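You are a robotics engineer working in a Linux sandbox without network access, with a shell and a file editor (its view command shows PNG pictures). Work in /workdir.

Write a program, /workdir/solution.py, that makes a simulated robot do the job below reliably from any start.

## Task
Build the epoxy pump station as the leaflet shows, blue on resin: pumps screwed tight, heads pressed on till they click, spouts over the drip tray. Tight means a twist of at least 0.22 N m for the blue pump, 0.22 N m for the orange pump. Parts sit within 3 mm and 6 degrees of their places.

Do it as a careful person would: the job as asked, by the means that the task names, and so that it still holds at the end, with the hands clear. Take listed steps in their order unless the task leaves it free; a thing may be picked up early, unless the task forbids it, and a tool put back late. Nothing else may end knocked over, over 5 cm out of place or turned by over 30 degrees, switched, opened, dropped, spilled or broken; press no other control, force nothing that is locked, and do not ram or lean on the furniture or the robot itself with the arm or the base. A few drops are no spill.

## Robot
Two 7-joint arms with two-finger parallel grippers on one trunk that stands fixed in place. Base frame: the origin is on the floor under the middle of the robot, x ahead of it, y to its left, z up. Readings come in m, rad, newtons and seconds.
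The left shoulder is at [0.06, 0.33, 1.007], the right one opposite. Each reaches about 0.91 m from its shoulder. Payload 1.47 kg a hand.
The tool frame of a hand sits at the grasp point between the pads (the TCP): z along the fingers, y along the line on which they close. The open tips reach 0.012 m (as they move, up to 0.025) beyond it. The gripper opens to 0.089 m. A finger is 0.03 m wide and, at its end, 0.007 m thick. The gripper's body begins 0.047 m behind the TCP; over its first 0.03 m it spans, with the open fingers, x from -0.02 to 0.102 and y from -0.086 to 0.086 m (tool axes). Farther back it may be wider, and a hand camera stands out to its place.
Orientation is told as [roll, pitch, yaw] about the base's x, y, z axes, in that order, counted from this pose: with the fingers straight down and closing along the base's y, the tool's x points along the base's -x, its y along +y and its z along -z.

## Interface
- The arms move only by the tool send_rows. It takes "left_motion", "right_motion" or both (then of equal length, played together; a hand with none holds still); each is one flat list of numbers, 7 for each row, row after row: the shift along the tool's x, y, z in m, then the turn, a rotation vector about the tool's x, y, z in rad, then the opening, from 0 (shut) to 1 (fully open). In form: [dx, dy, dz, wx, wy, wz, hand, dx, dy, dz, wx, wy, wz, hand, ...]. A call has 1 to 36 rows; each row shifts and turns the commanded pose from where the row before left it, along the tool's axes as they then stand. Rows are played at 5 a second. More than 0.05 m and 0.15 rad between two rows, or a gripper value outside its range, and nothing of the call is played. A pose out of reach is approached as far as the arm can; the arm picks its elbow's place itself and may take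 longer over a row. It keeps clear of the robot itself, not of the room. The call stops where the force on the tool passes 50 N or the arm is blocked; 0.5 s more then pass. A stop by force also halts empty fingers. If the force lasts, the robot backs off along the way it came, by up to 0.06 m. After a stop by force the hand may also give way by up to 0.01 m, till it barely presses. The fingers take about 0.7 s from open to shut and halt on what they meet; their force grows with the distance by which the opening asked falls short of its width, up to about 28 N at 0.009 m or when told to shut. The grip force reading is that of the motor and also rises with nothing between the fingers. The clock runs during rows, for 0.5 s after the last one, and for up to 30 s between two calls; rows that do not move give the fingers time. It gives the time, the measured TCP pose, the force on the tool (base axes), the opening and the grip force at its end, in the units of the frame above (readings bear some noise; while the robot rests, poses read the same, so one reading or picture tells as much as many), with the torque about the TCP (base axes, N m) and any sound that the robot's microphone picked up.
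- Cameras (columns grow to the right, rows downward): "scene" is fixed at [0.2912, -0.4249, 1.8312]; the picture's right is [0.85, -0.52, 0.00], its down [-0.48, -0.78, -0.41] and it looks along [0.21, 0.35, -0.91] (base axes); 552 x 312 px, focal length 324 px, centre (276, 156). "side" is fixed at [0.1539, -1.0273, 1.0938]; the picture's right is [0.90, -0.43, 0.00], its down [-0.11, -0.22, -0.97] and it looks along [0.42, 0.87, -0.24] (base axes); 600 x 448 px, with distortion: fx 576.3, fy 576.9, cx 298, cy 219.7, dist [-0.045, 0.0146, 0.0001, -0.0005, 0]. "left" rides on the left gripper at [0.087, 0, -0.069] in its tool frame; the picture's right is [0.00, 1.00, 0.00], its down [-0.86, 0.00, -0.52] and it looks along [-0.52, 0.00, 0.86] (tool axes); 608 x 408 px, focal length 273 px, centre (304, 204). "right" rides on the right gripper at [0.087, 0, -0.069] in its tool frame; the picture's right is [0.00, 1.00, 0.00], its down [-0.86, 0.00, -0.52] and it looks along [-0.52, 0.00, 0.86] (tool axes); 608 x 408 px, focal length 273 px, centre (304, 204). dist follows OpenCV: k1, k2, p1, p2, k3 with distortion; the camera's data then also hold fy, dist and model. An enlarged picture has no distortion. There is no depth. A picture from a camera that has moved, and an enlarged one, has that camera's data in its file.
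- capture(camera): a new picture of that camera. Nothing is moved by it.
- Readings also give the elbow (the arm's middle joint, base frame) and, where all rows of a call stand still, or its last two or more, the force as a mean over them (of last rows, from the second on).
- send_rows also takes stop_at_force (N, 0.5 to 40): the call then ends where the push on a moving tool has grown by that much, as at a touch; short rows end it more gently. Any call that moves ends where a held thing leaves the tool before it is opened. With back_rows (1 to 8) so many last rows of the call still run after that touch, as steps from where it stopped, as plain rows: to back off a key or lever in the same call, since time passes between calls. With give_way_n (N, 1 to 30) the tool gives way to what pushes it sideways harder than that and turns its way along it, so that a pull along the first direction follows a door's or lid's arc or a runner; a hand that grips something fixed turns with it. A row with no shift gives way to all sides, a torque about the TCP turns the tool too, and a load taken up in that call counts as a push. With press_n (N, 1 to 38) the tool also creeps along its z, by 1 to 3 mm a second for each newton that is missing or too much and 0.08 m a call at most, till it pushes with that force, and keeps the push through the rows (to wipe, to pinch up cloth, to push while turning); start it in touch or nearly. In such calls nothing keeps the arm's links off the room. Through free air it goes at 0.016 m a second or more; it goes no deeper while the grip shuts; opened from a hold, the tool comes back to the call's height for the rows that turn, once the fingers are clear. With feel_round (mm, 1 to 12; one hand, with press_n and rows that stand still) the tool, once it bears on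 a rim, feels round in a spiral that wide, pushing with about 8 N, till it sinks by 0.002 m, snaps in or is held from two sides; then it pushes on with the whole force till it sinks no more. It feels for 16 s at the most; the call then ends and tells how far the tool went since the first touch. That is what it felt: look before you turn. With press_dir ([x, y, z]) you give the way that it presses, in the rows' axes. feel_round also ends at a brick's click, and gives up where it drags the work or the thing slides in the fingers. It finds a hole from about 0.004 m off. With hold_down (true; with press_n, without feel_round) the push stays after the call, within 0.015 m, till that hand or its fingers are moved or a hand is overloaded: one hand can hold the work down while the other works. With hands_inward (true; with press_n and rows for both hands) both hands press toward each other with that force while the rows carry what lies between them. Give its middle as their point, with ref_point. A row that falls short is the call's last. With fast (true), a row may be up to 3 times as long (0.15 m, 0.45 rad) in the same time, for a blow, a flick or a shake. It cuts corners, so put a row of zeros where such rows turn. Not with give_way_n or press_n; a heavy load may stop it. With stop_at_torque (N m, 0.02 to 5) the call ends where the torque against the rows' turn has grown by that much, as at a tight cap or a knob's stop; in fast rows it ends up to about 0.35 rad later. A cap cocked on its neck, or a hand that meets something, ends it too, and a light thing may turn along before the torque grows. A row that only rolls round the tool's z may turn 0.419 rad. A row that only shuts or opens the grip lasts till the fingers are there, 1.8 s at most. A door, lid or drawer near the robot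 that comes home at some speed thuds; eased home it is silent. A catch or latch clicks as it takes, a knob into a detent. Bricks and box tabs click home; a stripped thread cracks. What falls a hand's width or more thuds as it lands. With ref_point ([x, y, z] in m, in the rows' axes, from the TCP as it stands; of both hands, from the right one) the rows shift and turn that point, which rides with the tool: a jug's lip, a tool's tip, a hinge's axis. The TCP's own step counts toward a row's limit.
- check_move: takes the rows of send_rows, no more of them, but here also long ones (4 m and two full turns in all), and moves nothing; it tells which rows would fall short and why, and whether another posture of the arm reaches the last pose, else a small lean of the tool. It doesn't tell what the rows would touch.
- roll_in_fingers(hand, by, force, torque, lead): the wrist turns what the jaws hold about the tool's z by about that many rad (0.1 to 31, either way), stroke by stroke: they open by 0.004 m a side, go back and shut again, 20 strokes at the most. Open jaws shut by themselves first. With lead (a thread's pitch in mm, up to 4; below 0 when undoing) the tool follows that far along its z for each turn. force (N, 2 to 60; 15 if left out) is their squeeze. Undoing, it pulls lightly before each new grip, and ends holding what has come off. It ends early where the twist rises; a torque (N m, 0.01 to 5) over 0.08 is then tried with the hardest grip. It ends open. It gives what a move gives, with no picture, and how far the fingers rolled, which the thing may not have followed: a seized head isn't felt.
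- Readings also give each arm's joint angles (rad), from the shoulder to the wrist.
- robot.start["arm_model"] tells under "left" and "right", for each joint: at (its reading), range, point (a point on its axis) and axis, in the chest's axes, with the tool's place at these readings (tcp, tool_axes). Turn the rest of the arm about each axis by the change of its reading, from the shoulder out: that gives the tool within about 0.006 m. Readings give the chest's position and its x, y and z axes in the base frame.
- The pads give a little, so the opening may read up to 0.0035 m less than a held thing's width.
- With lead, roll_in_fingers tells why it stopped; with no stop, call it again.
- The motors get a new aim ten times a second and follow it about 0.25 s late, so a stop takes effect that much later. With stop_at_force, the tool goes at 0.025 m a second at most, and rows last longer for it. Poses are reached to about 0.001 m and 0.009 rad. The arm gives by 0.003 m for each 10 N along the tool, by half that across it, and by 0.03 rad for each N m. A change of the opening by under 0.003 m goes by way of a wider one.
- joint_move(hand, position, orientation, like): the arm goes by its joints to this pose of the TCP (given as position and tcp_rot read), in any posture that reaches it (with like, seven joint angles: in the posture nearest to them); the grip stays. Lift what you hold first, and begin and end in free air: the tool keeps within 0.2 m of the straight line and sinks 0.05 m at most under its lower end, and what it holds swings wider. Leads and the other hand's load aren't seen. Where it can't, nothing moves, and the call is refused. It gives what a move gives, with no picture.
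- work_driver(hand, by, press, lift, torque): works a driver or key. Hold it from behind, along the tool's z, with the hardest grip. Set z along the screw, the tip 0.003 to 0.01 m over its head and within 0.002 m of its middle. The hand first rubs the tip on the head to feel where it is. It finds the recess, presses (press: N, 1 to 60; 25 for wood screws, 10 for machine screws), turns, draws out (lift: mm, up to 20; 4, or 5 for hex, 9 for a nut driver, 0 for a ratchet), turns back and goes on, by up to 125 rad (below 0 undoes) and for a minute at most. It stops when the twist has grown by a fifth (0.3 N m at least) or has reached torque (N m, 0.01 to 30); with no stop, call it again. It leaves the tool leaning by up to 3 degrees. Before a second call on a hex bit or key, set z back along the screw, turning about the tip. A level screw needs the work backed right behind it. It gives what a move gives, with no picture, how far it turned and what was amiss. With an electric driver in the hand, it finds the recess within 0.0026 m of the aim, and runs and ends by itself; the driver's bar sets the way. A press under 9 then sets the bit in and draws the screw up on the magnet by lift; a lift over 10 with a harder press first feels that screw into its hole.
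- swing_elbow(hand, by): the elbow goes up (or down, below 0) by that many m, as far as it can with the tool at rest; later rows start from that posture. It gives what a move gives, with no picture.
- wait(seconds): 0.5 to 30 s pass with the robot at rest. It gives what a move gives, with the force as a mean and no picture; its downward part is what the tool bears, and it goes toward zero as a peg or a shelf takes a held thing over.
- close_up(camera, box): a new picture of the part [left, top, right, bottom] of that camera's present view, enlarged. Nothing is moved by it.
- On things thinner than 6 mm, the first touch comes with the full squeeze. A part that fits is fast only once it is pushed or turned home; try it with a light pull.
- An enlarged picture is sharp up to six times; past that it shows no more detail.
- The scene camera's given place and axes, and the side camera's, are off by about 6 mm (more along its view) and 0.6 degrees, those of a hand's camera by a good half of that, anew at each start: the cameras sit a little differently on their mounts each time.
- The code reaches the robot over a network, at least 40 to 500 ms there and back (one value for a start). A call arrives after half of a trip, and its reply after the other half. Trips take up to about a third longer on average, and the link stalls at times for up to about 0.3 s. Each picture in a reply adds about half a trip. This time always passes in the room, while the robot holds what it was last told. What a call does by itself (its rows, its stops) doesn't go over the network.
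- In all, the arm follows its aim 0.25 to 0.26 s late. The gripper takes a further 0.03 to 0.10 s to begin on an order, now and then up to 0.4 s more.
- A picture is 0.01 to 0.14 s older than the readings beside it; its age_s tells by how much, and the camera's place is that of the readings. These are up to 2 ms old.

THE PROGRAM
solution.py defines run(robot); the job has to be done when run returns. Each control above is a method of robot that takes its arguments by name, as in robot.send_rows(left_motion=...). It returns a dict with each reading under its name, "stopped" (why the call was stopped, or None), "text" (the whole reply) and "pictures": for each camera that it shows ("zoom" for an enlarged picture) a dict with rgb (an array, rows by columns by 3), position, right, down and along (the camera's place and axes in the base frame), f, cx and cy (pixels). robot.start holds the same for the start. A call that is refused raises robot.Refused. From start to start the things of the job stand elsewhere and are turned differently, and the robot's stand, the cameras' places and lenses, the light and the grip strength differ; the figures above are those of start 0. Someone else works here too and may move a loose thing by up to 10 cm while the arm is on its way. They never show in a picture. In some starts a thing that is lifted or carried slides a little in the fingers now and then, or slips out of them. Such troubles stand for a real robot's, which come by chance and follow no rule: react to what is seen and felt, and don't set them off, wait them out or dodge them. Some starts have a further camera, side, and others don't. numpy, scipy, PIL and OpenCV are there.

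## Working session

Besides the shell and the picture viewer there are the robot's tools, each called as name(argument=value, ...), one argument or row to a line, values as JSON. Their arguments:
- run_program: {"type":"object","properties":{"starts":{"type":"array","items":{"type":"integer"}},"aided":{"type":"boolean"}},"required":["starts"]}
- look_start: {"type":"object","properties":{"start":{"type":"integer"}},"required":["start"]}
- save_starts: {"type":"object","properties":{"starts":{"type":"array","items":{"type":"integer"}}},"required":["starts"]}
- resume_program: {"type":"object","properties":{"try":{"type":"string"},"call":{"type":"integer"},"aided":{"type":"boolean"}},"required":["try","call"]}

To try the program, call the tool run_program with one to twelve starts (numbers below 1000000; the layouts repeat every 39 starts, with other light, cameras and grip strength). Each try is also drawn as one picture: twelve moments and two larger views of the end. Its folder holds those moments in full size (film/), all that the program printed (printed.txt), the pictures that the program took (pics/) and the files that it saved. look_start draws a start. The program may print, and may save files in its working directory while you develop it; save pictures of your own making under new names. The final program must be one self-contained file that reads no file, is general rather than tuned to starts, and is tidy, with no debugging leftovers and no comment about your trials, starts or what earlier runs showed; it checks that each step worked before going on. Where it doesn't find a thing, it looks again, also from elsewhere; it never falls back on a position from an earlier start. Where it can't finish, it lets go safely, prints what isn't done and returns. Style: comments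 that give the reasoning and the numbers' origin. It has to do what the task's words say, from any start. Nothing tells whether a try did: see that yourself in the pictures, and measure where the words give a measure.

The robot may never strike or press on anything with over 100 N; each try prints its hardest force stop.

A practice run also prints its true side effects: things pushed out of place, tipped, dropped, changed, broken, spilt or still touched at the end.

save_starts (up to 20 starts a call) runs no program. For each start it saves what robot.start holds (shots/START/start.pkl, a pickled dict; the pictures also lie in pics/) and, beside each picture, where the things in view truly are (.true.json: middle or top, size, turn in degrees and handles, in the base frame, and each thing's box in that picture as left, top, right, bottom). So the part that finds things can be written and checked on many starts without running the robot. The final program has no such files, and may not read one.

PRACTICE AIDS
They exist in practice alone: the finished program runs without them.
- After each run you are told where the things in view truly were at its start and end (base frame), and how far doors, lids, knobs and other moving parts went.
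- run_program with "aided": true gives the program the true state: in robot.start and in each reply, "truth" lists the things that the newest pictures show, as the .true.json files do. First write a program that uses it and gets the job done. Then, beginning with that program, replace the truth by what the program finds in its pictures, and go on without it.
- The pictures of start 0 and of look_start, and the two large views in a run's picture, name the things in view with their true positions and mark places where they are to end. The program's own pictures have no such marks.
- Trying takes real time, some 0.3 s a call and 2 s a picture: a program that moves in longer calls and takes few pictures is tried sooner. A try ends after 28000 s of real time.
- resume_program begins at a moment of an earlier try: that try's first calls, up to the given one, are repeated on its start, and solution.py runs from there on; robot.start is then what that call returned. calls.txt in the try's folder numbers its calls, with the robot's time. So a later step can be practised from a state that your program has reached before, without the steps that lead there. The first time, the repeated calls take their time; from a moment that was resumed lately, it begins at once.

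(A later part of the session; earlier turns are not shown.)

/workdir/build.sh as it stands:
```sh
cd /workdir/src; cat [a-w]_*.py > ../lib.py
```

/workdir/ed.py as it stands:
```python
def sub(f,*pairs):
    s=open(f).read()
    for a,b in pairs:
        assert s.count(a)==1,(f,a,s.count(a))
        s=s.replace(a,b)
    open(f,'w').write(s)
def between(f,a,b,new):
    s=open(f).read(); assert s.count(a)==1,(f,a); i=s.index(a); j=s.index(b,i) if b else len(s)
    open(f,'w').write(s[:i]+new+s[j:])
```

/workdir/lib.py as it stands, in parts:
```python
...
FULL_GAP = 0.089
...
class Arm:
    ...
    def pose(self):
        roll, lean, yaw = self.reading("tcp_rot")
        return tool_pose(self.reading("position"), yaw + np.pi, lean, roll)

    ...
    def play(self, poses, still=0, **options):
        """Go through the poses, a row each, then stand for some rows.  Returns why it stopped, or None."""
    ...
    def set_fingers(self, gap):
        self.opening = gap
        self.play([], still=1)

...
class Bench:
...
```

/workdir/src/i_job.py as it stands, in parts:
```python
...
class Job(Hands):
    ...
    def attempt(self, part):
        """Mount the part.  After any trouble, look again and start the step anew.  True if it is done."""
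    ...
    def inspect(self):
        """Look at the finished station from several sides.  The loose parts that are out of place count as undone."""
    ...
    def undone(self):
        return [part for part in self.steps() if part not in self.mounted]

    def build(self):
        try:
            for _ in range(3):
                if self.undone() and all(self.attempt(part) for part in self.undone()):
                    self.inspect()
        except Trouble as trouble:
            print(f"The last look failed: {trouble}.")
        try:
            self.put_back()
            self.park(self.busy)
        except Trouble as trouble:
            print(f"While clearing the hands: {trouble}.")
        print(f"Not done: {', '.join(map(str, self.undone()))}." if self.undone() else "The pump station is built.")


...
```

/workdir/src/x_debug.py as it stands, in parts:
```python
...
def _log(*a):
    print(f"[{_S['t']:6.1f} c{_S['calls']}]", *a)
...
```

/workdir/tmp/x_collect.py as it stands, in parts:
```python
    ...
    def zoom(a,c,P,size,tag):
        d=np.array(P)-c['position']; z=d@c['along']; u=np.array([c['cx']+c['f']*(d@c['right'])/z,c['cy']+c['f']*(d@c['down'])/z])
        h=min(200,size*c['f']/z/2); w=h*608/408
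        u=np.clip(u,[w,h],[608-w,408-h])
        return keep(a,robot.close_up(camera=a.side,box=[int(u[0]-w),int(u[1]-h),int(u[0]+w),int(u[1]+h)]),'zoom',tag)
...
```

```bash
cd /workdir && python - <<'EOF'
from ed import *
sub('src/i_job.py',('''                if self.undone() and all(self.attempt(part) for part in self.undone()):
                    self.inspect()
''','''                if not self.undone() or not all(self.attempt(part) for part in self.undone()):
                    break
                self.inspect()
'''))
EOF
cat > tmp/drop.py <<'EOF'

# drop test: each kind is let fall once, somewhere on its way
_rng = np.random.default_rng(int(os.getcwd().split('start')[-1]) if 'start' in os.getcwd() else 0)
_todo = {k: _rng.uniform(0.1, 1.0) for k in KINDS}
_route, _travel = route, Bench.travel
def _dropping(self, arm, goal):
    global route
    if arm.held and arm.held.kind in _todo:
        share = _todo.pop(arm.held.kind); part = arm.held
        def cut(*a):
            rows = _route(*a); n = max(1, int(share * len(rows)))
            arm.play(rows[:n]); gap = arm.gap
            _log('INJECT drop', part, 'at', part.pose[:3, 3] * 1000, '%.2f' % share)
            arm.held = None; arm.set_fingers(min(gap + 0.012, FULL_GAP) if part.kind != 'tube' else 0.034); arm.play([], still=2)
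            arm.held = part; arm.set_fingers(0)
            _log('   still held'); return _route(*a)
        route = cut
    try: return _travel(self, arm, goal)
    finally: route = _route
Bench.travel = _dropping
Job.steps = lambda s: STEPS(s)
Job.inspect = lambda s: None
EOF
sh build.sh; (cat lib.py src/x_debug.py src/y_fast.py; echo "KINDS=('bottle','tube','pump','head'); STEPS=lambda s:[s.bottles['blue'], s.tubes['blue'], s.pumps['blue'], s.heads['blue']]"; cat tmp/drop.py) > solution.py; python -c "import solution"; rm -rf runs/00* runs/01*; ls data
```

```text
0.pkl
1.pkl
10.pkl
11.pkl
12.pkl
13.pkl
14.pkl
15.pkl
16.pkl
17.pkl
18.pkl
2.pkl
3.pkl
4.pkl
5.pkl
6.pkl
7.pkl
8.pkl
9.pkl
c0.pkl
c1.pkl
c10.pkl
c11.pkl
c12.pkl
c13.pkl
c14.pkl
c15.pkl
c16.pkl
c17.pkl
c18.pkl
c2.pkl
c3.pkl
c4.pkl
c5.pkl
c6.pkl
c7.pkl
c8.pkl
c9.pkl
mounts.pkl
pts0.pkl
pts11.pkl
pts2.pkl
pts6.pkl
```

run_program(
  starts=[78,79,80,81,82,83,84,85,86,88],
  aided=true,
)

```text
start 78: the program ran to its end; ended at 817 s after 350 calls; force stops 0; side effects: none; picture: runs/025_start78/film.png
truly, at the start (base frame, m): pump stand middle [0.531, -0.013, 0.761], turned 179.0 degrees; steel drip tray middle [0.474, 0.241, 0.752], turned -83.0 degrees; resin dispenser bottle middle [0.547, 0.298, 0.805], turned 82.0 degrees; dip tube middle [0.634, -0.35, 0.807], turned -90.0 degrees; hardener dispenser bottle middle [0.708, 0.043, 0.801], turned 55.0 degrees; dip tube middle [0.704, -0.351, 0.807], turned -90.0 degrees; blue pump middle [0.542, -0.154, 0.771], turned -57.0 degrees; blue pump head middle [0.615, -0.534, 0.752], turned -54.0 degrees; orange pump middle [0.646, -0.257, 0.775], turned 73.0 degrees; orange pump head middle [0.525, -0.256, 0.756], turned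 175.0 degrees; pump tray middle [0.604, -0.3, 0.76], turned -90.0 degrees; bottle tray middle [0.558, 0.252, 0.746], turned -83.0 degrees
truly, at the end (base frame, m): pump stand middle [0.532, -0.018, 0.761], turned 177.0 degrees; steel drip tray middle [0.474, 0.241, 0.752], turned -83.0 degrees; resin dispenser bottle middle [0.58, -0.055, 0.81], turned 87.0 degrees; dip tube middle [0.581, -0.054, 0.825], turned 92.0 degrees; hardener dispenser bottle middle [0.708, 0.043, 0.801], turned 55.0 degrees; dip tube middle [0.704, -0.351, 0.807], turned -90.0 degrees; blue pump middle [0.58, -0.055, 0.889], turned 59.0 degrees; blue pump head middle [0.581, -0.029, 0.92], turned 178.0 degrees; orange pump middle [0.646, -0.257, 0.775], turned 73.0 degrees; orange pump head middle [0.525, -0.256, 0.756], turned 175.0 degrees; yellow lead middle [0.486, 0.601, 0.743]; red lead middle [0.486, 0.453, 0.743]

start 79: the program ran to its end; ended at 974 s after 430 calls; force stops 0; side effects: none; picture: runs/025_start79/film.png
truly, at the start (base frame, m): pump stand middle [0.679, -0.176, 0.761], turned -81.0 degrees; steel drip tray middle [0.51, -0.069, 0.748], turned -96.0 degrees; resin dispenser bottle middle [0.639, 0.126, 0.805], turned 136.0 degrees; dip tube middle [0.673, -0.46, 0.807], turned -91.0 degrees; hardener dispenser bottle middle [0.728, 0.132, 0.805], turned 167.0 degrees; dip tube middle [0.743, -0.462, 0.807], turned -91.0 degrees; blue pump middle [0.47, -0.269, 0.771], turned 6.0 degrees; blue pump head middle [0.587, -0.502, 0.752], turned -157.0 degrees; orange pump middle [0.53, -0.229, 0.771], turned -10.0 degrees; orange pump head middle [0.786, -0.41, 0.756], turned 83.0 degrees; bottle tray middle [0.637, 0.114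, 0.746], turned -89.0 degrees; red lead middle [0.536, 0.353, 0.743]; red plug middle [0.64, 0.32, 0.747], turned -90.0 degrees; red plug middle [0.64, 0.386, 0.747], turned -90.0 degrees
truly, at the end (base frame, m): pump stand middle [0.679, -0.176, 0.761], turned -81.0 degrees; steel drip tray middle [0.51, -0.069, 0.748], turned -96.0 degrees; resin dispenser bottle middle [0.707, -0.121, 0.81], turned 99.0 degrees; dip tube middle [0.708, -0.121, 0.825], turned -104.0 degrees; hardener dispenser bottle middle [0.728, 0.132, 0.805], turned 167.0 degrees; dip tube middle [0.743, -0.462, 0.807], turned -91.0 degrees; blue pump middle [0.707, -0.121, 0.889], turned 79.0 degrees; blue pump head middle [0.681, -0.125, 0.92], turned -81.0 degrees; orange pump middle [0.53, -0.229, 0.771], turned -10.0 degrees; orange pump head middle [0.786, -0.41, 0.756], turned 83.0 degrees; yellow lead middle [0.536, 0.501, 0.743]

start 80: the program ran to its end; ended at 1105 s after 388 calls; force stops 0; side effects: none; picture: runs/025_start80/film.png
truly, at the start (base frame, m): pump stand middle [0.567, -0.073, 0.761], turned -96.0 degrees; steel drip tray middle [0.394, 0.245, 0.752], turned -81.0 degrees; resin dispenser bottle middle [0.358, 0.037, 0.801], turned 41.0 degrees; dip tube middle [0.515, -0.36, 0.807], turned -90.0 degrees; hardener dispenser bottle middle [0.536, 0.236, 0.805], turned 115.0 degrees; dip tube middle [0.585, -0.36, 0.807], turned -90.0 degrees; blue pump middle [0.444, -0.274, 0.775], turned 81.0 degrees; blue pump head middle [0.331, -0.148, 0.752], turned -163.0 degrees; orange pump middle [0.654, -0.374, 0.771], turned -136.0 degrees; orange pump head middle [0.409, -0.08, 0.752], turned -143.0 degrees; bottle tray middle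 [0.477, 0.259, 0.746], turned -81.0 degrees; pump tray middle [0.485, -0.31, 0.76], turned -90.0 degrees; red plug middle [0.49, 0.42, 0.747], turned -90.0 degrees; pump station leaflet middle [0.785, -0.053, 0.873], turned -89.0 degrees; red lead middle [0.386, 0.453, 0.743]
truly, at the end (base frame, m): pump stand middle [0.567, -0.073, 0.761], turned -96.0 degrees; steel drip tray middle [0.394, 0.245, 0.752], turned -81.0 degrees; resin dispenser bottle middle [0.608, -0.028, 0.81], turned 84.0 degrees; dip tube middle [0.515, -0.36, 0.807], turned -90.0 degrees; hardener dispenser bottle middle [0.536, 0.236, 0.805], turned 115.0 degrees; dip tube middle [0.607, -0.028, 0.825], turned 113.0 degrees; blue pump middle [0.608, -0.028, 0.889], turned 121.0 degrees; blue pump head middle [0.582, -0.025, 0.92], turned -97.0 degrees; orange pump middle [0.654, -0.374, 0.771], turned -136.0 degrees; orange pump head middle [0.45, 0.033, 0.749], turned -173.0 degrees; yellow lead middle [0.386, 0.601, 0.743]; red lead middle [0.386, 0.453, 0.743]; yellow plug middle [0.49, 0.568, 0.747], turned -90.0 degrees; red plug middle [0.49, 0.486, 0.747], turned -90.0 degrees; yellow plug middle [0.489, 0.634, 0.747], turned -90.0 degrees; red plug middle [0.49, 0.42, 0.747], turned -90.0 degrees

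start 81: the program ran to its end; ended at 988 s after 420 calls; force stops 0; side effects: none; picture: runs/025_start81/film.png
truly, at the start (base frame, m): pump stand middle [0.517, -0.089, 0.761], turned 4.0 degrees; steel drip tray middle [0.45, 0.196, 0.752], turned -71.0 degrees; resin dispenser bottle middle [0.398, 0.066, 0.801], turned -74.0 degrees; dip tube middle [0.565, -0.36, 0.807], turned -90.0 degrees; hardener dispenser bottle middle [0.613, 0.239, 0.805], turned 123.0 degrees; dip tube middle [0.635, -0.36, 0.807], turned -90.0 degrees; blue pump middle [0.723, -0.377, 0.771], turned -58.0 degrees; blue pump head middle [0.414, -0.353, 0.757], turned -35.0 degrees; orange pump middle [0.68, -0.144, 0.771], turned 27.0 degrees; orange pump head middle [0.544, -0.465, 0.752], turned 96.0 degrees; bottle tray middle [0.531, 0.223, 0.746], turned -71.0 degrees; pump tray middle [0.535, -0.31, 0.76], turned -90.0 degrees; red plug middle [0.54, 0.42, 0.747], turned -90.0 degrees; red lead middle [0.436, 0.453, 0.743]; red plug middle [0.54, 0.486, 0.747], turned -90.0 degrees
truly, at the end (base frame, m): pump stand middle [0.517, -0.089, 0.761], turned 4.0 degrees; steel drip tray middle [0.45, 0.196, 0.752], turned -71.0 degrees; resin dispenser bottle middle [0.465, -0.056, 0.81], turned -86.0 degrees; dip tube middle [0.465, -0.056, 0.825], turned -53.0 degrees; hardener dispenser bottle middle [0.613, 0.239, 0.805], turned 123.0 degrees; dip tube middle [0.635, -0.36, 0.807], turned -90.0 degrees; blue pump middle [0.495, -0.12, 0.764], turned 74.0 degrees; blue pump head middle [0.414, -0.353, 0.757], turned -35.0 degrees; orange pump middle [0.68, -0.144, 0.771], turned 27.0 degrees; orange pump head middle [0.544, -0.465, 0.752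], turned 96.0 degrees; yellow lead middle [0.436, 0.601, 0.743]; red lead middle [0.436, 0.453, 0.743]; yellow plug middle [0.54, 0.568, 0.747], turned -90.0 degrees; red plug middle [0.54, 0.486, 0.747], turned -90.0 degrees; yellow plug middle [0.539, 0.634, 0.747], turned -90.0 degrees

start 82: the program ran to its end; ended at 1120 s after 421 calls; force stops 0; side effects: none; picture: runs/025_start82/film.png
truly, at the start (base frame, m): pump stand middle [0.651, -0.004, 0.761], turned 56.0 degrees; steel drip tray middle [0.5, 0.26, 0.752], turned -90.0 degrees; resin dispenser bottle middle [0.616, 0.247, 0.805], turned 39.0 degrees; dip tube middle [0.615, -0.31, 0.807], turned -90.0 degrees; hardener dispenser bottle middle [0.658, 0.401, 0.801], turned 173.0 degrees; dip tube middle [0.685, -0.31, 0.807], turned -90.0 degrees; blue pump middle [0.452, -0.066, 0.771], turned 47.0 degrees; blue pump head middle [0.641, -0.376, 0.752], turned 171.0 degrees; orange pump middle [0.486, -0.137, 0.771], turned 94.0 degrees; orange pump head middle [0.451, 0.09, 0.752], turned 92.0 degrees; pump tray middle [0.585, -0.26, 0.76], turned -90.0 degrees; bottle tray middle [0.585, 0.26, 0.746], turned -90.0 degrees
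truly, at the end (base frame, m): pump stand middle [0.65, 0.014, 0.761], turned 50.0 degrees; steel drip tray middle [0.5, 0.26, 0.752], turned -90.0 degrees; resin dispenser bottle middle [0.549, 0.072, 0.784], turned 51.0 degrees; dip tube middle [0.615, -0.31, 0.807], turned -90.0 degrees; hardener dispenser bottle middle [0.658, 0.401, 0.801], turned 173.0 degrees; dip tube middle [0.685, -0.31, 0.807], turned -90.0 degrees; blue pump middle [0.452, -0.066, 0.771], turned 47.0 degrees; blue pump head middle [0.641, -0.376, 0.752], turned 171.0 degrees; orange pump middle [0.486, -0.137, 0.771], turned 94.0 degrees; orange pump head middle [0.451, 0.09, 0.752], turned 92.0 degrees; red lead middle [0.486, 0.503, 0.743]; yellow lead middle [0.486, 0.651, 0.743]

start 83: the program ran to its end; ended at 888 s after 369 calls; force stops 0; side effects: none; picture: runs/025_start83/film.png
truly, at the start (base frame, m): pump stand middle [0.71, -0.053, 0.761], turned 90.0 degrees; steel drip tray middle [0.568, 0.222, 0.752], turned -88.0 degrees; resin dispenser bottle middle [0.49, 0.004, 0.801], turned -144.0 degrees; dip tube middle [0.687, -0.374, 0.807], turned -86.0 degrees; hardener dispenser bottle middle [0.703, 0.352, 0.801], turned -170.0 degrees; dip tube middle [0.757, -0.369, 0.807], turned -86.0 degrees; blue pump middle [0.535, -0.321, 0.775], turned -91.0 degrees; blue pump head middle [0.55, -0.108, 0.752], turned 172.0 degrees; orange pump middle [0.486, -0.093, 0.771], turned -22.0 degrees; orange pump head middle [0.465, -0.19, 0.752], turned -11.0 degrees; bottle tray middle [0.653, 0.224, 0.746], turned -88.0 degrees; red lead middle [0.536, 0.453, 0.743]; red plug middle [0.64, 0.42, 0.747], turned -90.0 degrees
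truly, at the end (base frame, m): pump stand middle [0.71, -0.053, 0.761], turned 90.0 degrees; steel drip tray middle [0.568, 0.222, 0.752], turned -88.0 degrees; resin dispenser bottle middle [0.607, -0.107, 0.792], turned -180.0 degrees; dip tube middle [0.687, -0.374, 0.807], turned -86.0 degrees; hardener dispenser bottle middle [0.703, 0.352, 0.801], turned -170.0 degrees; dip tube middle [0.757, -0.369, 0.807], turned -86.0 degrees; blue pump middle [0.535, -0.321, 0.775], turned -91.0 degrees; blue pump head middle [0.572, -0.164, 0.752], turned 70.0 degrees; orange pump middle [0.486, -0.093, 0.771], turned -22.0 degrees; orange pump head middle [0.465, -0.19, 0.752], turned -11.0 degrees; yellow lead middle [0.536, 0.601, 0.743]; red lead middle [0.536, 0.453, 0.743]

start 84: the program ran to its end; ended at 314 s after 137 calls; force stops 0; side effects: none; picture: runs/025_start84/film.png
truly, at the start (base frame, m): pump stand middle [0.447, 0.179, 0.761], turned -87.0 degrees; steel drip tray middle [0.412, 0.398, 0.752], turned 18.0 degrees; resin dispenser bottle middle [0.278, 0.125, 0.801], turned 133.0 degrees; dip tube middle [0.415, -0.16, 0.807], turned -90.0 degrees; hardener dispenser bottle middle [0.453, 0.491, 0.805], turned -21.0 degrees; dip tube middle [0.485, -0.16, 0.807], turned -90.0 degrees; blue pump middle [0.674, -0.138, 0.771], turned -157.0 degrees; blue pump head middle [0.482, -0.215, 0.752], turned -99.0 degrees; orange pump middle [0.436, -0.291, 0.771], turned 13.0 degrees; orange pump head middle [0.254, -0.082, 0.756], turned -55.0 degrees; pump tray middle [0.385, -0.11, 0.76], turned -90.0 degrees; pump station leaflet middle [0.685, 0.15, 0.873], turned -90.0 degrees; bottle tray middle [0.403, 0.439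, 0.746], turned -77.0 degrees; thumb nut middle [0.5, -0.295, 0.75], turned -90.0 degrees; thumb nut middle [0.56, -0.295, 0.75], turned -90.0 degrees; thumb nut middle [0.62, -0.295, 0.75], turned -90.0 degrees
truly, at the end (base frame, m): pump stand middle [0.447, 0.179, 0.761], turned -87.0 degrees; steel drip tray middle [0.412, 0.398, 0.752], turned 18.0 degrees; resin dispenser bottle middle [0.303, 0.031, 0.801], turned -90.0 degrees; dip tube middle [0.415, -0.16, 0.807], turned -90.0 degrees; hardener dispenser bottle middle [0.453, 0.491, 0.805], turned -21.0 degrees; dip tube middle [0.485, -0.16, 0.807], turned -90.0 degrees; blue pump middle [0.674, -0.138, 0.771], turned -157.0 degrees; blue pump head middle [0.482, -0.215, 0.752], turned -99.0 degrees; orange pump middle [0.436, -0.291, 0.771], turned 13.0 degrees; orange pump head middle [0.254, -0.082, 0.756], turned -55.0 degrees; pump tray middle [0.385, -0.11, 0.76], turned -90.0 degrees; thumb nut middle [0.5, -0.295, 0.75], turned -90.0 degrees; thumb nut middle [0.56, -0.295, 0.75], turned -90.0 degrees; red plug middle [0.389, 0.62, 0.747], turned -90.0 degrees; red lead middle [0.286, 0.653, 0.743]; red plug middle [0.389, 0.686, 0.747], turned -90.0 degrees

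start 85: the program ran to its end; ended at 997 s after 417 calls; force stops 0; side effects: none; picture: runs/025_start85/film.png
truly, at the start (base frame, m): pump stand middle [0.538, -0.099, 0.761], turned -16.0 degrees; steel drip tray middle [0.379, 0.203, 0.752], turned -100.0 degrees; resin dispenser bottle middle [0.555, 0.122, 0.805], turned 163.0 degrees; dip tube middle [0.498, -0.42, 0.807], turned -96.0 degrees; hardener dispenser bottle middle [0.457, 0.314, 0.801], turned 80.0 degrees; dip tube middle [0.567, -0.427, 0.807], turned -96.0 degrees; blue pump middle [0.65, -0.342, 0.771], turned 86.0 degrees; blue pump head middle [0.648, -0.437, 0.752], turned 0.0 degrees; orange pump middle [0.366, -0.033, 0.771], turned -49.0 degrees; orange pump head middle [0.428, -0.48, 0.752], turned 148.0 degrees; bottle tray middle [0.462, 0.188, 0.746], turned -100.0 degrees; pump tray middle [0.473, -0.367, 0.76], turned -96.0 degrees; red plug middle [0.49, 0.37, 0.747], turned -90.0 degrees; red lead middle [0.386, 0.403, 0.743]
truly, at the end (base frame, m): pump stand middle [0.536, -0.106, 0.761], turned -14.0 degrees; steel drip tray middle [0.38, 0.167, 0.752], turned -115.0 degrees; resin dispenser bottle middle [0.497, -0.059, 0.81], turned -104.0 degrees; dip tube middle [0.471, -0.154, 0.758], turned -1.0 degrees; hardener dispenser bottle middle [0.457, 0.314, 0.801], turned 80.0 degrees; dip tube middle [0.567, -0.427, 0.807], turned -96.0 degrees; blue pump middle [0.65, -0.342, 0.771], turned 86.0 degrees; blue pump head middle [0.648, -0.437, 0.752], turned 0.0 degrees; orange pump middle [0.366, -0.033, 0.771], turned -49.0 degrees; orange pump head middle [0.428, -0.48, 0.752], turned 148.0 degrees; yellow lead middle [0.386,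 0.551, 0.743]; yellow plug middle [0.49, 0.584, 0.747], turned -90.0 degrees; yellow plug middle [0.49, 0.518, 0.747], turned -90.0 degrees; red lead middle [0.386, 0.403, 0.743]; red plug middle [0.49, 0.436, 0.747], turned -90.0 degrees; pump tray middle [0.473, -0.367, 0.76], turned -96.0 degrees

start 86: the program ran to its end; ended at 785 s after 397 calls; force stops 0; side effects: none; picture: runs/025_start86/film.png
truly, at the start (base frame, m): pump stand middle [0.639, -0.141, 0.761], turned 112.0 degrees; steel drip tray middle [0.524, 0.172, 0.752], turned 37.0 degrees; resin dispenser bottle middle [0.466, -0.123, 0.801], turned -24.0 degrees; dip tube middle [0.62, -0.467, 0.807], turned -90.0 degrees; hardener dispenser bottle middle [0.681, 0.206, 0.805], turned -155.0 degrees; dip tube middle [0.69, -0.467, 0.807], turned -90.0 degrees; blue pump middle [0.473, -0.429, 0.775], turned 73.0 degrees; blue pump head middle [0.467, -0.261, 0.752], turned -87.0 degrees; orange pump middle [0.553, -0.475, 0.775], turned -93.0 degrees; orange pump head middle [0.631, -0.354, 0.756], turned 177.0 degrees; bottle tray middle [0.584, 0.151, 0.746], turned -78.0 degrees
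truly, at the end (base frame, m): pump stand middle [0.639, -0.141, 0.761], turned 112.0 degrees; steel drip tray middle [0.524, 0.172, 0.752], turned 37.0 degrees; resin dispenser bottle middle [0.625, -0.201, 0.81], turned 112.0 degrees; dip tube middle [0.62, -0.467, 0.807], turned -90.0 degrees; hardener dispenser bottle middle [0.681, 0.206, 0.805], turned -155.0 degrees; dip tube middle [0.624, -0.452, 0.753], turned -79.0 degrees; blue pump middle [0.473, -0.429, 0.775], turned 73.0 degrees; blue pump head middle [0.469, -0.263, 0.752], turned -92.0 degrees; orange pump middle [0.553, -0.475, 0.775], turned -93.0 degrees; orange pump head middle [0.631, -0.352, 0.756], turned 175.0 degrees; yellow lead middle [0.486, 0.501, 0.743]

start 88: the program ran to its end; ended at 1156 s after 457 calls; force stops 0; side effects: none; picture: runs/025_start88/film.png
truly, at the start (base frame, m): pump stand middle [0.6, -0.098, 0.761], turned 4.0 degrees; steel drip tray middle [0.568, 0.159, 0.752], turned 177.0 degrees; resin dispenser bottle middle [0.709, -0.259, 0.801], turned 56.0 degrees; dip tube middle [0.665, -0.46, 0.807], turned -90.0 degrees; hardener dispenser bottle middle [0.608, 0.056, 0.805], turned -94.0 degrees; dip tube middle [0.735, -0.46, 0.807], turned -90.0 degrees; blue pump middle [0.638, -0.394, 0.775], turned -166.0 degrees; blue pump head middle [0.501, -0.244, 0.752], turned -9.0 degrees; orange pump middle [0.617, -0.229, 0.771], turned 37.0 degrees; orange pump head middle [0.56, -0.477, 0.756], turned -105.0 degrees; bottle tray middle [0.608, 0.117, 0.746], turned -90.0 degrees; pump tray middle [0.635, -0.41, 0.76], turned -90.0 degrees; red lead middle [0.536, 0.353, 0.743]; red plug middle [0.64, 0.32, 0.747], turned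 -90.0 degrees; red plug middle [0.64, 0.386, 0.747], turned -90.0 degrees
truly, at the end (base frame, m): pump stand middle [0.6, -0.098, 0.761], turned 4.0 degrees; steel drip tray middle [0.568, 0.159, 0.752], turned 177.0 degrees; resin dispenser bottle middle [0.548, -0.067, 0.81], turned 94.0 degrees; dip tube middle [0.548, -0.067, 0.825], turned 118.0 degrees; hardener dispenser bottle middle [0.608, 0.056, 0.805], turned -94.0 degrees; dip tube middle [0.735, -0.46, 0.807], turned -90.0 degrees; blue pump middle [0.548, -0.067, 0.889], turned 106.0 degrees; blue pump head middle [0.55, -0.092, 0.92], turned 4.0 degrees; orange pump middle [0.617, -0.229, 0.771], turned 37.0 degrees; orange pump head middle [0.56, -0.477, 0.756], turned -106.0 degrees; yellow lead middle [0.536, 0.501, 0.743]
```

```bash
cd /workdir; cat > ev.sh <<'EOF'
#!/bin/sh
# ev.sh run start [n] [width]: the events of a run
grep -E 'INJECT|again|Not done|built|CRASH|failed|While|MOVED|examine|PLAN|Error|REFUSED|STOCK' runs/$1_start$2/printed.txt | sed -E 's/array\(//g; s/ +/ /g; s/angles.*slack/slack/' | head -n ${3:-30} | cut -c1-${4:-210}
EOF
chmod +x ev.sh; for s in 82 83 84; do echo == $s; ./ev.sh 025 $s 16; done
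```

```text
== 82
[ 64.2 c31] STOCK None [[ 2.4, 0.8, -7.9, -3.6, -0.5, 5.1]), [-2.8, -1.4, 3.4, -2.9, -1.4, -1.6])]
[ 64.2 c31] PLAN blue bottle fallen 0 cost 0.0 left w 0.052 tool [616.1 247.5 828.8] slack 0.151 goal [594.1 -26.5 749. ] 0 cpu 0.5
[ 97.8 c45] INJECT drop blue bottle at [593.3 -12.2 807.1] 1.00
Taking stock again: the blue bottle does not go in.
[ 246.8 c83] !!! MOVED pump stand [0.648, -0.002, 0.761] -> [0.65, 0.014, 0.761] tilt 0 last seen at 245.4
Looking again: the blue bottle left the fingers.
[ 343.4 c132] examine stand True 1 [([649.4, 13.9, 740. ]), 0)] shown 0.78 err [-0.7 -0.3 0.5] yaw 0.2 tilt 0.0/0
[ 343.4 c132] examine blue bottle False 0 [] shown 0.22 err [53.2 29.2 77.9] yaw -2.7 tilt 0.4/120
[ 343.4 c132] STOCK None [[ 2.4, 0.8, -7.9, -3.6, -0.5, 5.1]), [-2.8, -1.4, 3.4, -2.9, -1.4, -1.6])]
Taking stock again: the blue bottle was not found.
[ 488.4 c189] examine blue bottle False 3 [([594.1, 43.7, 768.9]), 92), ([449. , 133.1, 768.5]), 91), ([667.2, 87.2, 765.6]), 92)] shown 0.18 err [53.2 29.2 77.9] yaw -2.7 tilt 0.4/120
[ 488.4 c189] STOCK None [[ 2.4, 0.8, -7.9, -3.6, -0.5, 5.1]), [-2.8, -1.4, 3.4, -2.9, -1.4, -1.6])]
Taking stock again: the blue bottle was not found.
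[ 628.7 c246] examine blue bottle False 2 [([593.8, 45.1, 777.8]), 91), ([662.2, 78.3, 764.5]), 92)] shown 0.13 err [53.2 29.2 77.9] yaw -2.7 tilt 0.4/120
[ 628.7 c246] STOCK None [[ 2.4, 0.8, -7.9, -3.6, -0.5, 5.1]), [-2.8, -1.4, 3.4, -2.9, -1.4, -1.6])]
Taking stock again: the blue bottle was not found.
== 83
[ 68.1 c32] STOCK None [[ 2.2, -1.5, -3.2, -7.2, 1.2, 7.4]), [-3.3, -1.7, 3. , -3.9, 6.4, -4. ])]
[ 68.1 c32] PLAN blue bottle fallen 0 cost 0.0 right w 0.052 tool [489.9 3.6 823.5] slack 0.144 goal [ 676. -102.1 749. ] 0 cpu 0.5
[ 88.2 c42] INJECT drop blue bottle at [569.5 -39.9 777.6] 0.38
[ 88.2 c43] !!! MOVED blue pump head [0.55, -0.108, 0.752] -> [0.572, -0.164, 0.752] tilt 0 last seen at 85.1
Looking again: the blue bottle is not where it was.
[ 190.5 c81] examine blue bottle False 6 [([ 532. , -107.2, 778.9]), 88), ([ 700.3, -101.5, 775.3]), 92), ([ 699.6, -101.6, 768.9]), 90), ([ 532.1, -106.4, 775.6]), 88)] shown 0.21 err [69.5 5.4 18.3] yaw 0.3 t
Taking stock again: the blue bottle was not found near its last place.
[ 249.3 c122] examine blue bottle False 0 [] shown 0.17 err [69.5 5.4 18.3] yaw 0.3 tilt 0.0/62
[ 295.1 c130] examine blue head True 8 [([ 547.6, -154.6, 740.9]), 0), ([ 549.4, -156.5, 777.2]), 177), ([ 547.7, -155.5, 769.8]), 175), ([ 543.3, -171.1, 761.4]), 88)] shown 0.84 err [ 0.8 -0. 0.4] yaw -0.2 ti
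[ 295.1 c130] STOCK None [[ 2.2, -1.5, -3.2, -7.2, 1.2, 7.4]), [-3.3, -1.7, 3. , -3.9, 6.4, -4. ])]
Taking stock again: the blue bottle was not found.
[ 375.9 c171] examine blue bottle False 0 [] shown 0.20 err [69.5 5.4 18.3] yaw 0.3 tilt 0.0/62
[ 375.9 c171] STOCK None [[ 2.2, -1.5, -3.2, -7.2, 1.2, 7.4]), [-3.3, -1.7, 3. , -3.9, 6.4, -4. ])]
Taking stock again: the blue bottle was not found.
[ 526.8 c228] examine blue bottle False 6 [([ 614.5, -107.5, 759.8]), 89), ([ 531. , -105.4, 772.8]), 92), ([ 701.7, -100.1, 778.3]), 91), ([ 533.6, -102.2, 775.7]), 87)] shown 0.19 err [69.5 5.4 18.3] yaw 0.3 
[ 526.8 c228] STOCK None [[ 2.2, -1.5, -3.2, -7.2, 1.2, 7.4]), [-3.3, -1.7, 3. , -3.9, 6.4, -4. ])]
== 84
[ 70.9 c31] STOCK None [[ -1.9, -0.6, -16. , -5.1, 3.7, 0.7]), [-6.2, -1. , -1.2, 1.7, -2.6, 0. ])]
[ 70.9 c31] PLAN blue bottle fallen 0 cost 0.0 left w 0.052 tool [277.6 125.4 825.8] slack 0.112 goal [479.2 231.9 749. ] 0 cpu 0.4
[ 106.8 c44] INJECT drop blue bottle at [432.8 207.8 799.8] 0.76
Looking again: the blue bottle left the fingers.
[ 155.9 c62] examine blue bottle True 6 [([378.4, 142.4, 773.6]), 93), ([378.8, 142.6, 775. ]), 94), ([490.5, 173.8, 770.3]), 88), ([489.9, 172.6, 774.9]), 91)] shown 0.69 err [-0.2 0.5 -0.9] yaw 8.3 tilt 94.1/
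[ 155.9 c62] PLAN blue bottle fallen 1 cost 4.1 right w 0.052 tool [324.7 203.2 776.6] slack 0.039 goal [376. -66. 744.] 0 cpu 0.5
Taking stock again: the right arm fell short.
[ 233.7 c108] STOCK None [[ -1.9, -0.6, -16. , -5.1, 3.7, 0.7]), [-6.2, -1. , -1.2, 1.7, -2.6, 0. ])]
[ 233.7 c108] PLAN blue bottle fallen 1 cost 4.3 right w 0.052 tool [324.6 201.9 777.2] slack 0.064 goal [304. 32. 740.] 0 cpu 0.3
[ 298.3 c125] PLAN blue bottle fallen 0 cost 0.0 left w 0.052 tool [304. 32. 824.3] slack 0.111 goal [478.9 231.4 749. ] 0 cpu 0.2
Taking stock again: the right arm fell short.
[ 302.8 c128] STOCK the right arm fell short [[ -1.9, -0.6, -16. , -5.1, 3.7, 0.7]), [-6.2, -1. , -1.2, 1.7, -2.6, 0. ])]
Taking stock again: the right arm fell short.
[ 305.2 c130] STOCK the right arm fell short [[ -1.9, -0.6, -16. , -5.1, 3.7, 0.7]), [-6.2, -1. , -1.2, 1.7, -2.6, 0. ])]
Taking stock again: the right arm fell short.
[ 307.6 c132] STOCK the right arm fell short [[ -1.9, -0.6, -16. , -5.1, 3.7, 0.7]), [-6.2, -1. , -1.2, 1.7, -2.6, 0. ])]
```

```bash
cd /workdir && for s in 81 85 86; do echo == $s; ./ev.sh 025 $s 26 190; done
```

```text
== 81
[ 76.2 c31] STOCK None [[ 0.2, 0.4, 3.9, 5.2, -5.5, -2.2]), [-0.8, 0.3, -4. , -3.2, -0.3, 1.9])]
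[ 76.2 c31] PLAN blue bottle fallen 0 cost 0.0 right w 0.052 tool [397.8 66.2 823.9] slack 0.138 goal [465. -56.3 749. ] 0 cpu 0.5
[ 104.6 c44] INJECT drop blue bottle at [426.8 13.7 796.3] 0.49
Looking again: the blue bottle left the fingers.
[ 149.6 c62] examine blue bottle True 5 [([426.5, 18.3, 740.9]), 0), ([426.9, 18.3, 745.1]), 0), ([523.2, -35.1, 764.3]), 88), ([525. , -65.4, 764.3]), 88)] shown 0.80 err [0.9 0.5 0.8] yaw 
[ 149.6 c62] PLAN blue bottle fallen 0 cost 0.0 right w 0.052 tool [426.9 18.4 824.8] slack 0.134 goal [465. -56.3 749. ] 0 cpu 0.2
[ 196.7 c85] PLAN blue tube fallen 0 cost 0.0 right w 0.012 tool [ 565.6 -359.8 884.2] slack 0.164 goal [465. -56. 761.3] 0 cpu 0.6
[ 221.5 c98] INJECT drop blue tube at [ 536.3 -270.9 793.3] 0.29
Looking again: the blue tube left the fingers.
[ 278.1 c116] examine blue tube True 6 [([ 536.7, -272.4, 743.7]), 0), ([ 537.3, -272.3, 747.3]), 0), ([ 765.7, -135.3, 759.4]), 86), ([775.1, -46.8, 747.5]), 86)] shown 0.91 err [0.2 0.5 0.
[ 278.1 c116] PLAN blue tube fallen 0 cost 0.0 right w 0.012 tool [ 537.3 -272.1 884. ] slack 0.160 goal [465. -56. 761.3] 0 cpu 0.3
[ 323.3 c137] PLAN blue pump fallen 0 cost 1.4 right w 0.037 tool [ 722.6 -377. 769.6] slack 0.052 goal [465.6 -55.2 858.5] 0 cpu 0.6
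[ 354.2 c151] INJECT drop blue pump at [497.3 -81. 900.9] 0.92
Looking again: the blue pump left the fingers.
[ 416.8 c169] examine blue pump True 4 [([ 467.5, -110. , 773.2]), 105), ([ 467.2, -110.1, 771.2]), 104), ([ 466.6, -111.5, 763. ]), 92), ([ 466.9, -110.9, 765.9]), 93)] shown 0.87 err [0.4 
[ 416.8 c169] PLAN blue pump no hand can bring the blue pump to its place
Taking stock again: no hand can bring the blue pump to its place.
[ 485.1 c210] STOCK None [[ 0.2, 0.4, 3.9, 5.2, -5.5, -2.2]), [-0.8, 0.3, -4. , -3.2, -0.3, 1.9])]
[ 485.1 c210] PLAN blue pump no hand can bring the blue pump to its place
Taking stock again: no hand can bring the blue pump to its place.
[ 580.3 c252] STOCK None [[ 0.2, 0.4, 3.9, 5.2, -5.5, -2.2]), [-0.8, 0.3, -4. , -3.2, -0.3, 1.9])]
[ 580.3 c252] PLAN blue pump no hand can bring the blue pump to its place
Taking stock again: no hand can bring the blue pump to its place.
[ 676.5 c294] STOCK None [[ 0.2, 0.4, 3.9, 5.2, -5.5, -2.2]), [-0.8, 0.3, -4. , -3.2, -0.3, 1.9])]
[ 676.5 c294] PLAN blue pump no hand can bring the blue pump to its place
Taking stock again: no hand can bring the blue pump to its place.
== 85
[ 70.9 c30] STOCK None [[ 0.3, -1.3, 2.1, -0.6, -1.9, 2.4]), [-0.8, -1.4, 1.4, 1.2, 1.8, 3.7])]
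[ 70.9 c30] PLAN blue bottle fallen 0 cost 0.0 left w 0.052 tool [554.6 122.1 828.6] slack 0.146 goal [499.7 -51.8 749. ] 0 cpu 0.3
[ 102.1 c43] INJECT drop blue bottle at [550.5 109.7 767.8] 0.14
[ 106.3 c47] !!! MOVED pump stand [0.538, -0.099, 0.761] -> [0.536, -0.105, 0.761] tilt 0 last seen at 104.6
[ 106.3 c47] !!! MOVED steel drip tray [0.379, 0.203, 0.752] -> [0.379, 0.167, 0.752] tilt 0 last seen at 104.6
Looking again: the stand is not where it was.
Looking again: the blue bottle left the fingers.
Taking stock again: the left arm fell short.
[ 228.4 c99] examine stand True 1 [([ 536. , -106.1, 740. ]), 0)] shown 0.92 err [0.1 0.4 0.5] yaw -0.4 tilt 0.0/0
[ 279.9 c109] examine tray True 8 [([380.5, 167.2, 746.4]), 0), ([387.6, 166.2, 738.1]), 0), ([ 526. , -144.4, 736.6]), 0), ([ 500. , -137.8, 736.3]), 0)] shown 0.44 err [0.1 0.3 0.1] yaw -0
[ 330.1 c117] examine blue bottle True 2 [([571.9, 119.3, 744.7]), 0), ([572. , 119.1, 745.6]), 0)] shown 0.66 err [ 0.4 -0.1 0.8] yaw -0.3 tilt 0.2/0
[ 330.1 c117] STOCK None [[ 0.3, -1.3, 2.1, -0.6, -1.9, 2.4]), [-0.8, -1.4, 1.4, 1.2, 1.8, 3.7])]
[ 330.1 c117] PLAN blue bottle fallen 0 cost 0.2 left w 0.052 tool [572.3 118.9 828.8] slack 0.150 goal [496.4 -59.3 749. ] 0 cpu 0.2
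[ 399.3 c137] PLAN blue tube fallen 0 cost 0.0 right w 0.012 tool [ 497.8 -420.1 884.4] slack 0.156 goal [497.4 -58.5 761.3] 0 cpu 0.6
[ 426.2 c150] INJECT drop blue tube at [ 497. -209.9 793. ] 0.52
Looking again: the blue tube left the fingers.
[ 470.6 c168] examine blue tube True 5 [([ 485. , -214.6, 747.5]), 82), ([ 486.5, -215.2, 753.5]), 85), ([ 735.7, -305.8, 747. ]), 88), ([725.2, -83.6, 755.2]), 86)] shown 0.86 err [ 0.5 -0.
[ 470.6 c168] PLAN blue tube no hand can bring the blue tube to its place
Taking stock again: no hand can bring the blue tube to its place.
[ 533.2 c210] STOCK None [[ 0.3, -1.3, 2.1, -0.6, -1.9, 2.4]), [-0.8, -1.4, 1.4, 1.2, 1.8, 3.7])]
[ 533.2 c210] PLAN blue tube no hand can bring the blue tube to its place
Taking stock again: no hand can bring the blue tube to its place.
[ 617.8 c251] STOCK None [[ 0.3, -1.3, 2.1, -0.6, -1.9, 2.4]), [-0.8, -1.4, 1.4, 1.2, 1.8, 3.7])]
[ 617.8 c251] PLAN blue tube no hand can bring the blue tube to its place
Taking stock again: no hand can bring the blue tube to its place.
[ 700.0 c292] STOCK None [[ 0.3, -1.3, 2.1, -0.6, -1.9, 2.4]), [-0.8, -1.4, 1.4, 1.2, 1.8, 3.7])]
== 86
[ 61.5 c29] STOCK None [[ 1.9, 0.5, -4.5, 3.2, -0.2, 0.2]), [ 2.3, -1.5, 3.5, 5.1, 0.9, -1.2])]
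[ 61.5 c29] PLAN blue bottle fallen 0 cost 0.0 right w 0.052 tool [ 466. -122.9 824.5] slack 0.121 goal [ 626.2 -200.6 749. ] 0 cpu 0.6
[ 82.1 c40] INJECT drop blue bottle at [ 565.2 -168.3 797.7] 0.65
Looking again: the blue bottle left the fingers.
[ 121.9 c58] examine blue bottle True 5 [([ 555.7, -169.9, 762. ]), 90), ([ 559.4, -169.8, 773.1]), 94), ([ 412.1, -261.2, 773.8]), 96), ([ 413.7, -261.9, 767.6]), 93)] shown 0.31 err [ 1. -
[ 121.9 c58] PLAN blue bottle fallen 1 cost 12.0 right w 0.052 tool [ 496.6 -206.8 774.7] slack 0.096 goal [386.7 -50. 766.2] 90 cpu 4.2
[ 131.2 c60] !!! MOVED resin dispenser bottle [0.503, -0.202, 0.766] -> [0.458, -0.179, 0.766] tilt 90 last seen at 121.9
Looking again: the blue bottle is not where it was.
[ 174.6 c76] examine blue bottle True 4 [([ 506.4, -141.3, 762.2]), 87), ([ 508.5, -141.5, 766.9]), 90), ([ 370.6, -242.7, 766.6]), 92), ([ 602.3, -144.7, 766. ]), 90)] shown 0.29 err [ 0.4 
[ 174.6 c76] PLAN blue bottle fallen 1 cost 4.1 left w 0.052 tool [ 442.7 -192.1 772.1] slack 0.037 goal [502. -14. 740.] 0 cpu 0.4
[ 222.9 c94] PLAN blue bottle fallen 0 cost 0.0 right w 0.052 tool [502. -14. 824.3] slack 0.145 goal [ 626.2 -200.6 749. ] 0 cpu 0.3
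[ 263.9 c117] PLAN blue tube fallen 0 cost 0.0 right w 0.012 tool [ 690.9 -468. 882.6] slack 0.058 goal [ 626. -201.4 761.3] 0 cpu 0.4
[ 281.1 c129] INJECT drop blue tube at [ 672.6 -397.2 794.1] 0.26
Looking again: the blue tube left the fingers.
[ 328.9 c147] examine blue tube True 6 [([ 687.8, -452.3, 748.6]), 85), ([ 688.1, -452.1, 750.4]), 86), ([ 526. , -325.1, 750.1]), 89), ([ 526.5, -327.3, 748.5]), 85)] shown 0.84 err [ 1.6 -
[ 328.9 c147] PLAN blue tube no hand can bring the blue tube to its place
Taking stock again: no hand can bring the blue tube to its place.
[ 381.5 c189] STOCK None [[ 1.9, 0.5, -4.5, 3.2, -0.2, 0.2]), [ 2.3, -1.5, 3.5, 5.1, 0.9, -1.2])]
[ 381.5 c189] PLAN blue tube no hand can bring the blue tube to its place
Taking stock again: no hand can bring the blue tube to its place.
[ 455.5 c230] STOCK None [[ 1.9, 0.5, -4.5, 3.2, -0.2, 0.2]), [ 2.3, -1.5, 3.5, 5.1, 0.9, -1.2])]
[ 455.5 c230] PLAN blue tube no hand can bring the blue tube to its place
Taking stock again: no hand can bring the blue tube to its place.
[ 530.5 c271] STOCK None [[ 1.9, 0.5, -4.5, 3.2, -0.2, 0.2]), [ 2.3, -1.5, 3.5, 5.1, 0.9, -1.2])]
[ 530.5 c271] PLAN blue tube no hand can bring the blue tube to its place
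Taking stock again: no hand can bring the blue tube to its place.
```

```bash
cd /workdir && grep -E -B1 'fell short' runs/025_start84/printed.txt | grep -v -E 'Taking|STOCK|^--' | head -8 | cut -c1-260; echo; grep -E -B3 'fell short' runs/025_start85/printed.txt | head -8 | cut -c1-260; echo; for k in tray bottle tube pump head; do echo -n "$k: "; grep -h -E "hold (blue |orange )?$k f" runs/024_*/printed.txt runs/025_*/printed.txt | sed -E 's/.*shown ([0-9.]+).*/\1/' | sort -n | awk '{a[NR]=$1} END{print NR, a[1],a[2],a[3],a[4],a[5],a[6],a[int(NR/10)],a[int(NR/2)]}'; done; cat plan_test.py
```

```text
[ 155.9 c62] PLAN blue bottle fallen 1 cost 4.1 right w 0.052 tool [324.7 203.2 776.6] angles [-55.5  47.8 -10.3] slack 0.039 goal [376. -66. 744.] 0 cpu 0.5
[ 172.5 c66]   travel right the right arm fell short err [67.6 49.7 20. ] [ -3.  -91.3  -5.9] elbow [ 131.6 -153.8 1234.3] q [ 1.1  0.5  0.2  1.7 -0.8  1.5  2.5] slack 0.039
[ 172.5 c66]   mounted blue bottle the right arm fell short err [-0.2  0.5 -0.9] yaw 8.3 tilt 94.1/96
[ 298.3 c125] PLAN blue bottle fallen 0 cost 0.0 left w 0.052 tool [304.   32.  824.3] angles [-90.   0.   0.] slack 0.111 goal [478.9 231.4 749. ] 0 cpu 0.2
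[ 300.4 c126]   travel right the right arm fell short err [-303.1 -354.6  178.7] [  870.1   569.2 -1854.5] elbow [  87.6 -628.7 1007.8] q [-1.7  1.6  1.7  2.9 -1.4  0.7 -0. ] slack 0.106
[ 300.4 c126]   mounted blue bottle the right arm fell short err [1.  1.  0.3] yaw 0.0 tilt 0.0/0
[ 302.8 c128]   travel right the right arm fell short err [-303.3 -354.6  178.7] [  872.9   569.7 -1855.6] elbow [  84.9 -627.8 1007.3] q [-1.7  1.6  1.7  2.9 -1.4  0.7 -0. ] slack 0.106
[ 302.8 c128]     orange pump err [0.1 0.2 0.3] yaw 0.0 tilt 0.2/0

[ 119.8 c49]   travel left the blue bottle left the fingers err [ 10.    1.4 -15.9] [-21.6  23.5   6.5] elbow [ 217.1  317.3 1260.4] q [-0.1  0.4  0.5  1.9 -0.2  0.9  0.2] slack 0.158
Looking again: the blue bottle left the fingers.
[ 119.8 c49] SEARCH blue bottle
[ 125.1 c51]   travel left the left arm fell short err [-16.2   1.7  16.2] [ -0.7 -24.    5.5] elbow [  12.9  292.3 1300.4] q [-0.2 -0.3  0.5  2.4 -0.   0.5  0.4] slack 0.099
[ 125.1 c51]   found blue bottle the left arm fell short err [-6.7 -1.7 41.2] yaw -1.6 tilt 1.5/0
Taking stock again: the left arm fell short.

tray: 34 0.51 0.53 0.55 0.55 0.55 0.62 0.55 0.72
bottle: 121 0.08 0.08 0.30 0.33 0.33 0.34 0.41 0.78
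tube: 90 0.60 0.65 0.73 0.75 0.75 0.76 0.78 0.85
pump: 91 0.56 0.57 0.58 0.60 0.60 0.62 0.68 0.82
head: 82 0.44 0.56 0.59 0.61 0.65 0.68 0.71 0.85
import sys
from off import *
class FakeRobot:
    class Refused(Exception): pass
    def __init__(s,start): s.start=start
def cached(i):
    c=pickle.load(open(f'data/c{i}.pkl','rb'))
    job=Job(FakeRobot(c['start']))
    for p,q in zip(job.parts,c['poses']): p.pose=q
    job.fixed.heights=c['fixed']; job.floor=np.zeros(MAP_SHAPE,np.uint8)
    m=Terrain(parts=job.parts).around(0.014)>BENCH; job.fixed.heights[m&(job.fixed.heights>BENCH+0.0135)&(np.abs(job.fixed.heights-BENCH-0.042)>1e-4)]=BENCH
    fp=np.vstack([np.c_[map_cells(apply(p.pose,p.corners))] for p in job.parts]+[np.argwhere(np.abs(job.fixed.heights-BENCH-0.004)<1e-4)])
    cv2.fillConvexPoly(job.floor,cv2.convexHull(fp[:,::-1].astype(np.int32)),1)
    return job
def picture(job,extra=()):
    h=job.terrain().heights
    im=cv2.applyColorMap((np.clip((h-BENCH)/0.15,0,1)**0.5*255).astype(np.uint8),cv2.COLORMAP_VIRIDIS)[...,::-1].copy()
    im[(job.floor==0)&(h<BENCH+0.001)]=(0,0,0)
    for e in extra:
        r,c=map_cells(e); cv2.circle(im,(int(c),int(r)),4,(255,0,0),1)
    return im[100:480,100:800][::-1,::-1].copy()
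if __name__=='__main__':
  for i in map(int,sys.argv[1:]):
    job=cached(i); t0=time.time(); out=[]
    for part in job.steps():
        goal=job.seat(part); s=''
        try:
            for _ in range(4):
                pl=job.plan(part,[goal])
                s+=('' if pl.part is part else f'[{pl.part}]')+f'{pl.arm.side[0].upper()}{tool_angles(pl.start@pl.grasp)[1]:.2f}({pl.cost:.0f})'
                if pl.goal is goal: break
                s+='>'; pl.part.pose=pl.goal
        except Trouble as e: s+='IMPOSSIBLE'
        part.pose=goal
        if part.kind=='pump':
            job.busy=pl.arm; q,st=job.stroke_plan(part); s+=f'/{q.arm.side[0]}{tool_angles(q.grasp)[1]:.2f},{st:.1f}'
        job.mounted.append(part); out.append(f'{part.kind[:2]}:{s}')
    print(i,'stand',job.stand.pose[:2,3],'%.0f'%np.degrees(yaw_of(job.stand.pose)),' '.join(out),'t %.0f'%(time.time()-t0),flush=True)
```

```bash
cd /workdir && python - <<'EOF'
from PIL import Image
import glob
W=Image.new('RGB',(1216,816))
for i,s in enumerate((81,85,86,83)):
    fs=sorted(glob.glob(f'runs/025_start{s}/pics/*zoom.png'),key=lambda f:int(f.split('/')[-1].split('_')[0]))
    print(s,fs[-1])
    W.paste(Image.open(fs[-2]).resize((608,408)),((i%2)*608,(i//2)*408))
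W.save('tmp/m.png')
EOF
```

```text
81 runs/025_start81/pics/202_zoom.png
85 runs/025_start85/pics/201_zoom.png
86 runs/025_start86/pics/175_zoom.png
83 runs/025_start83/pics/408_zoom.png
```

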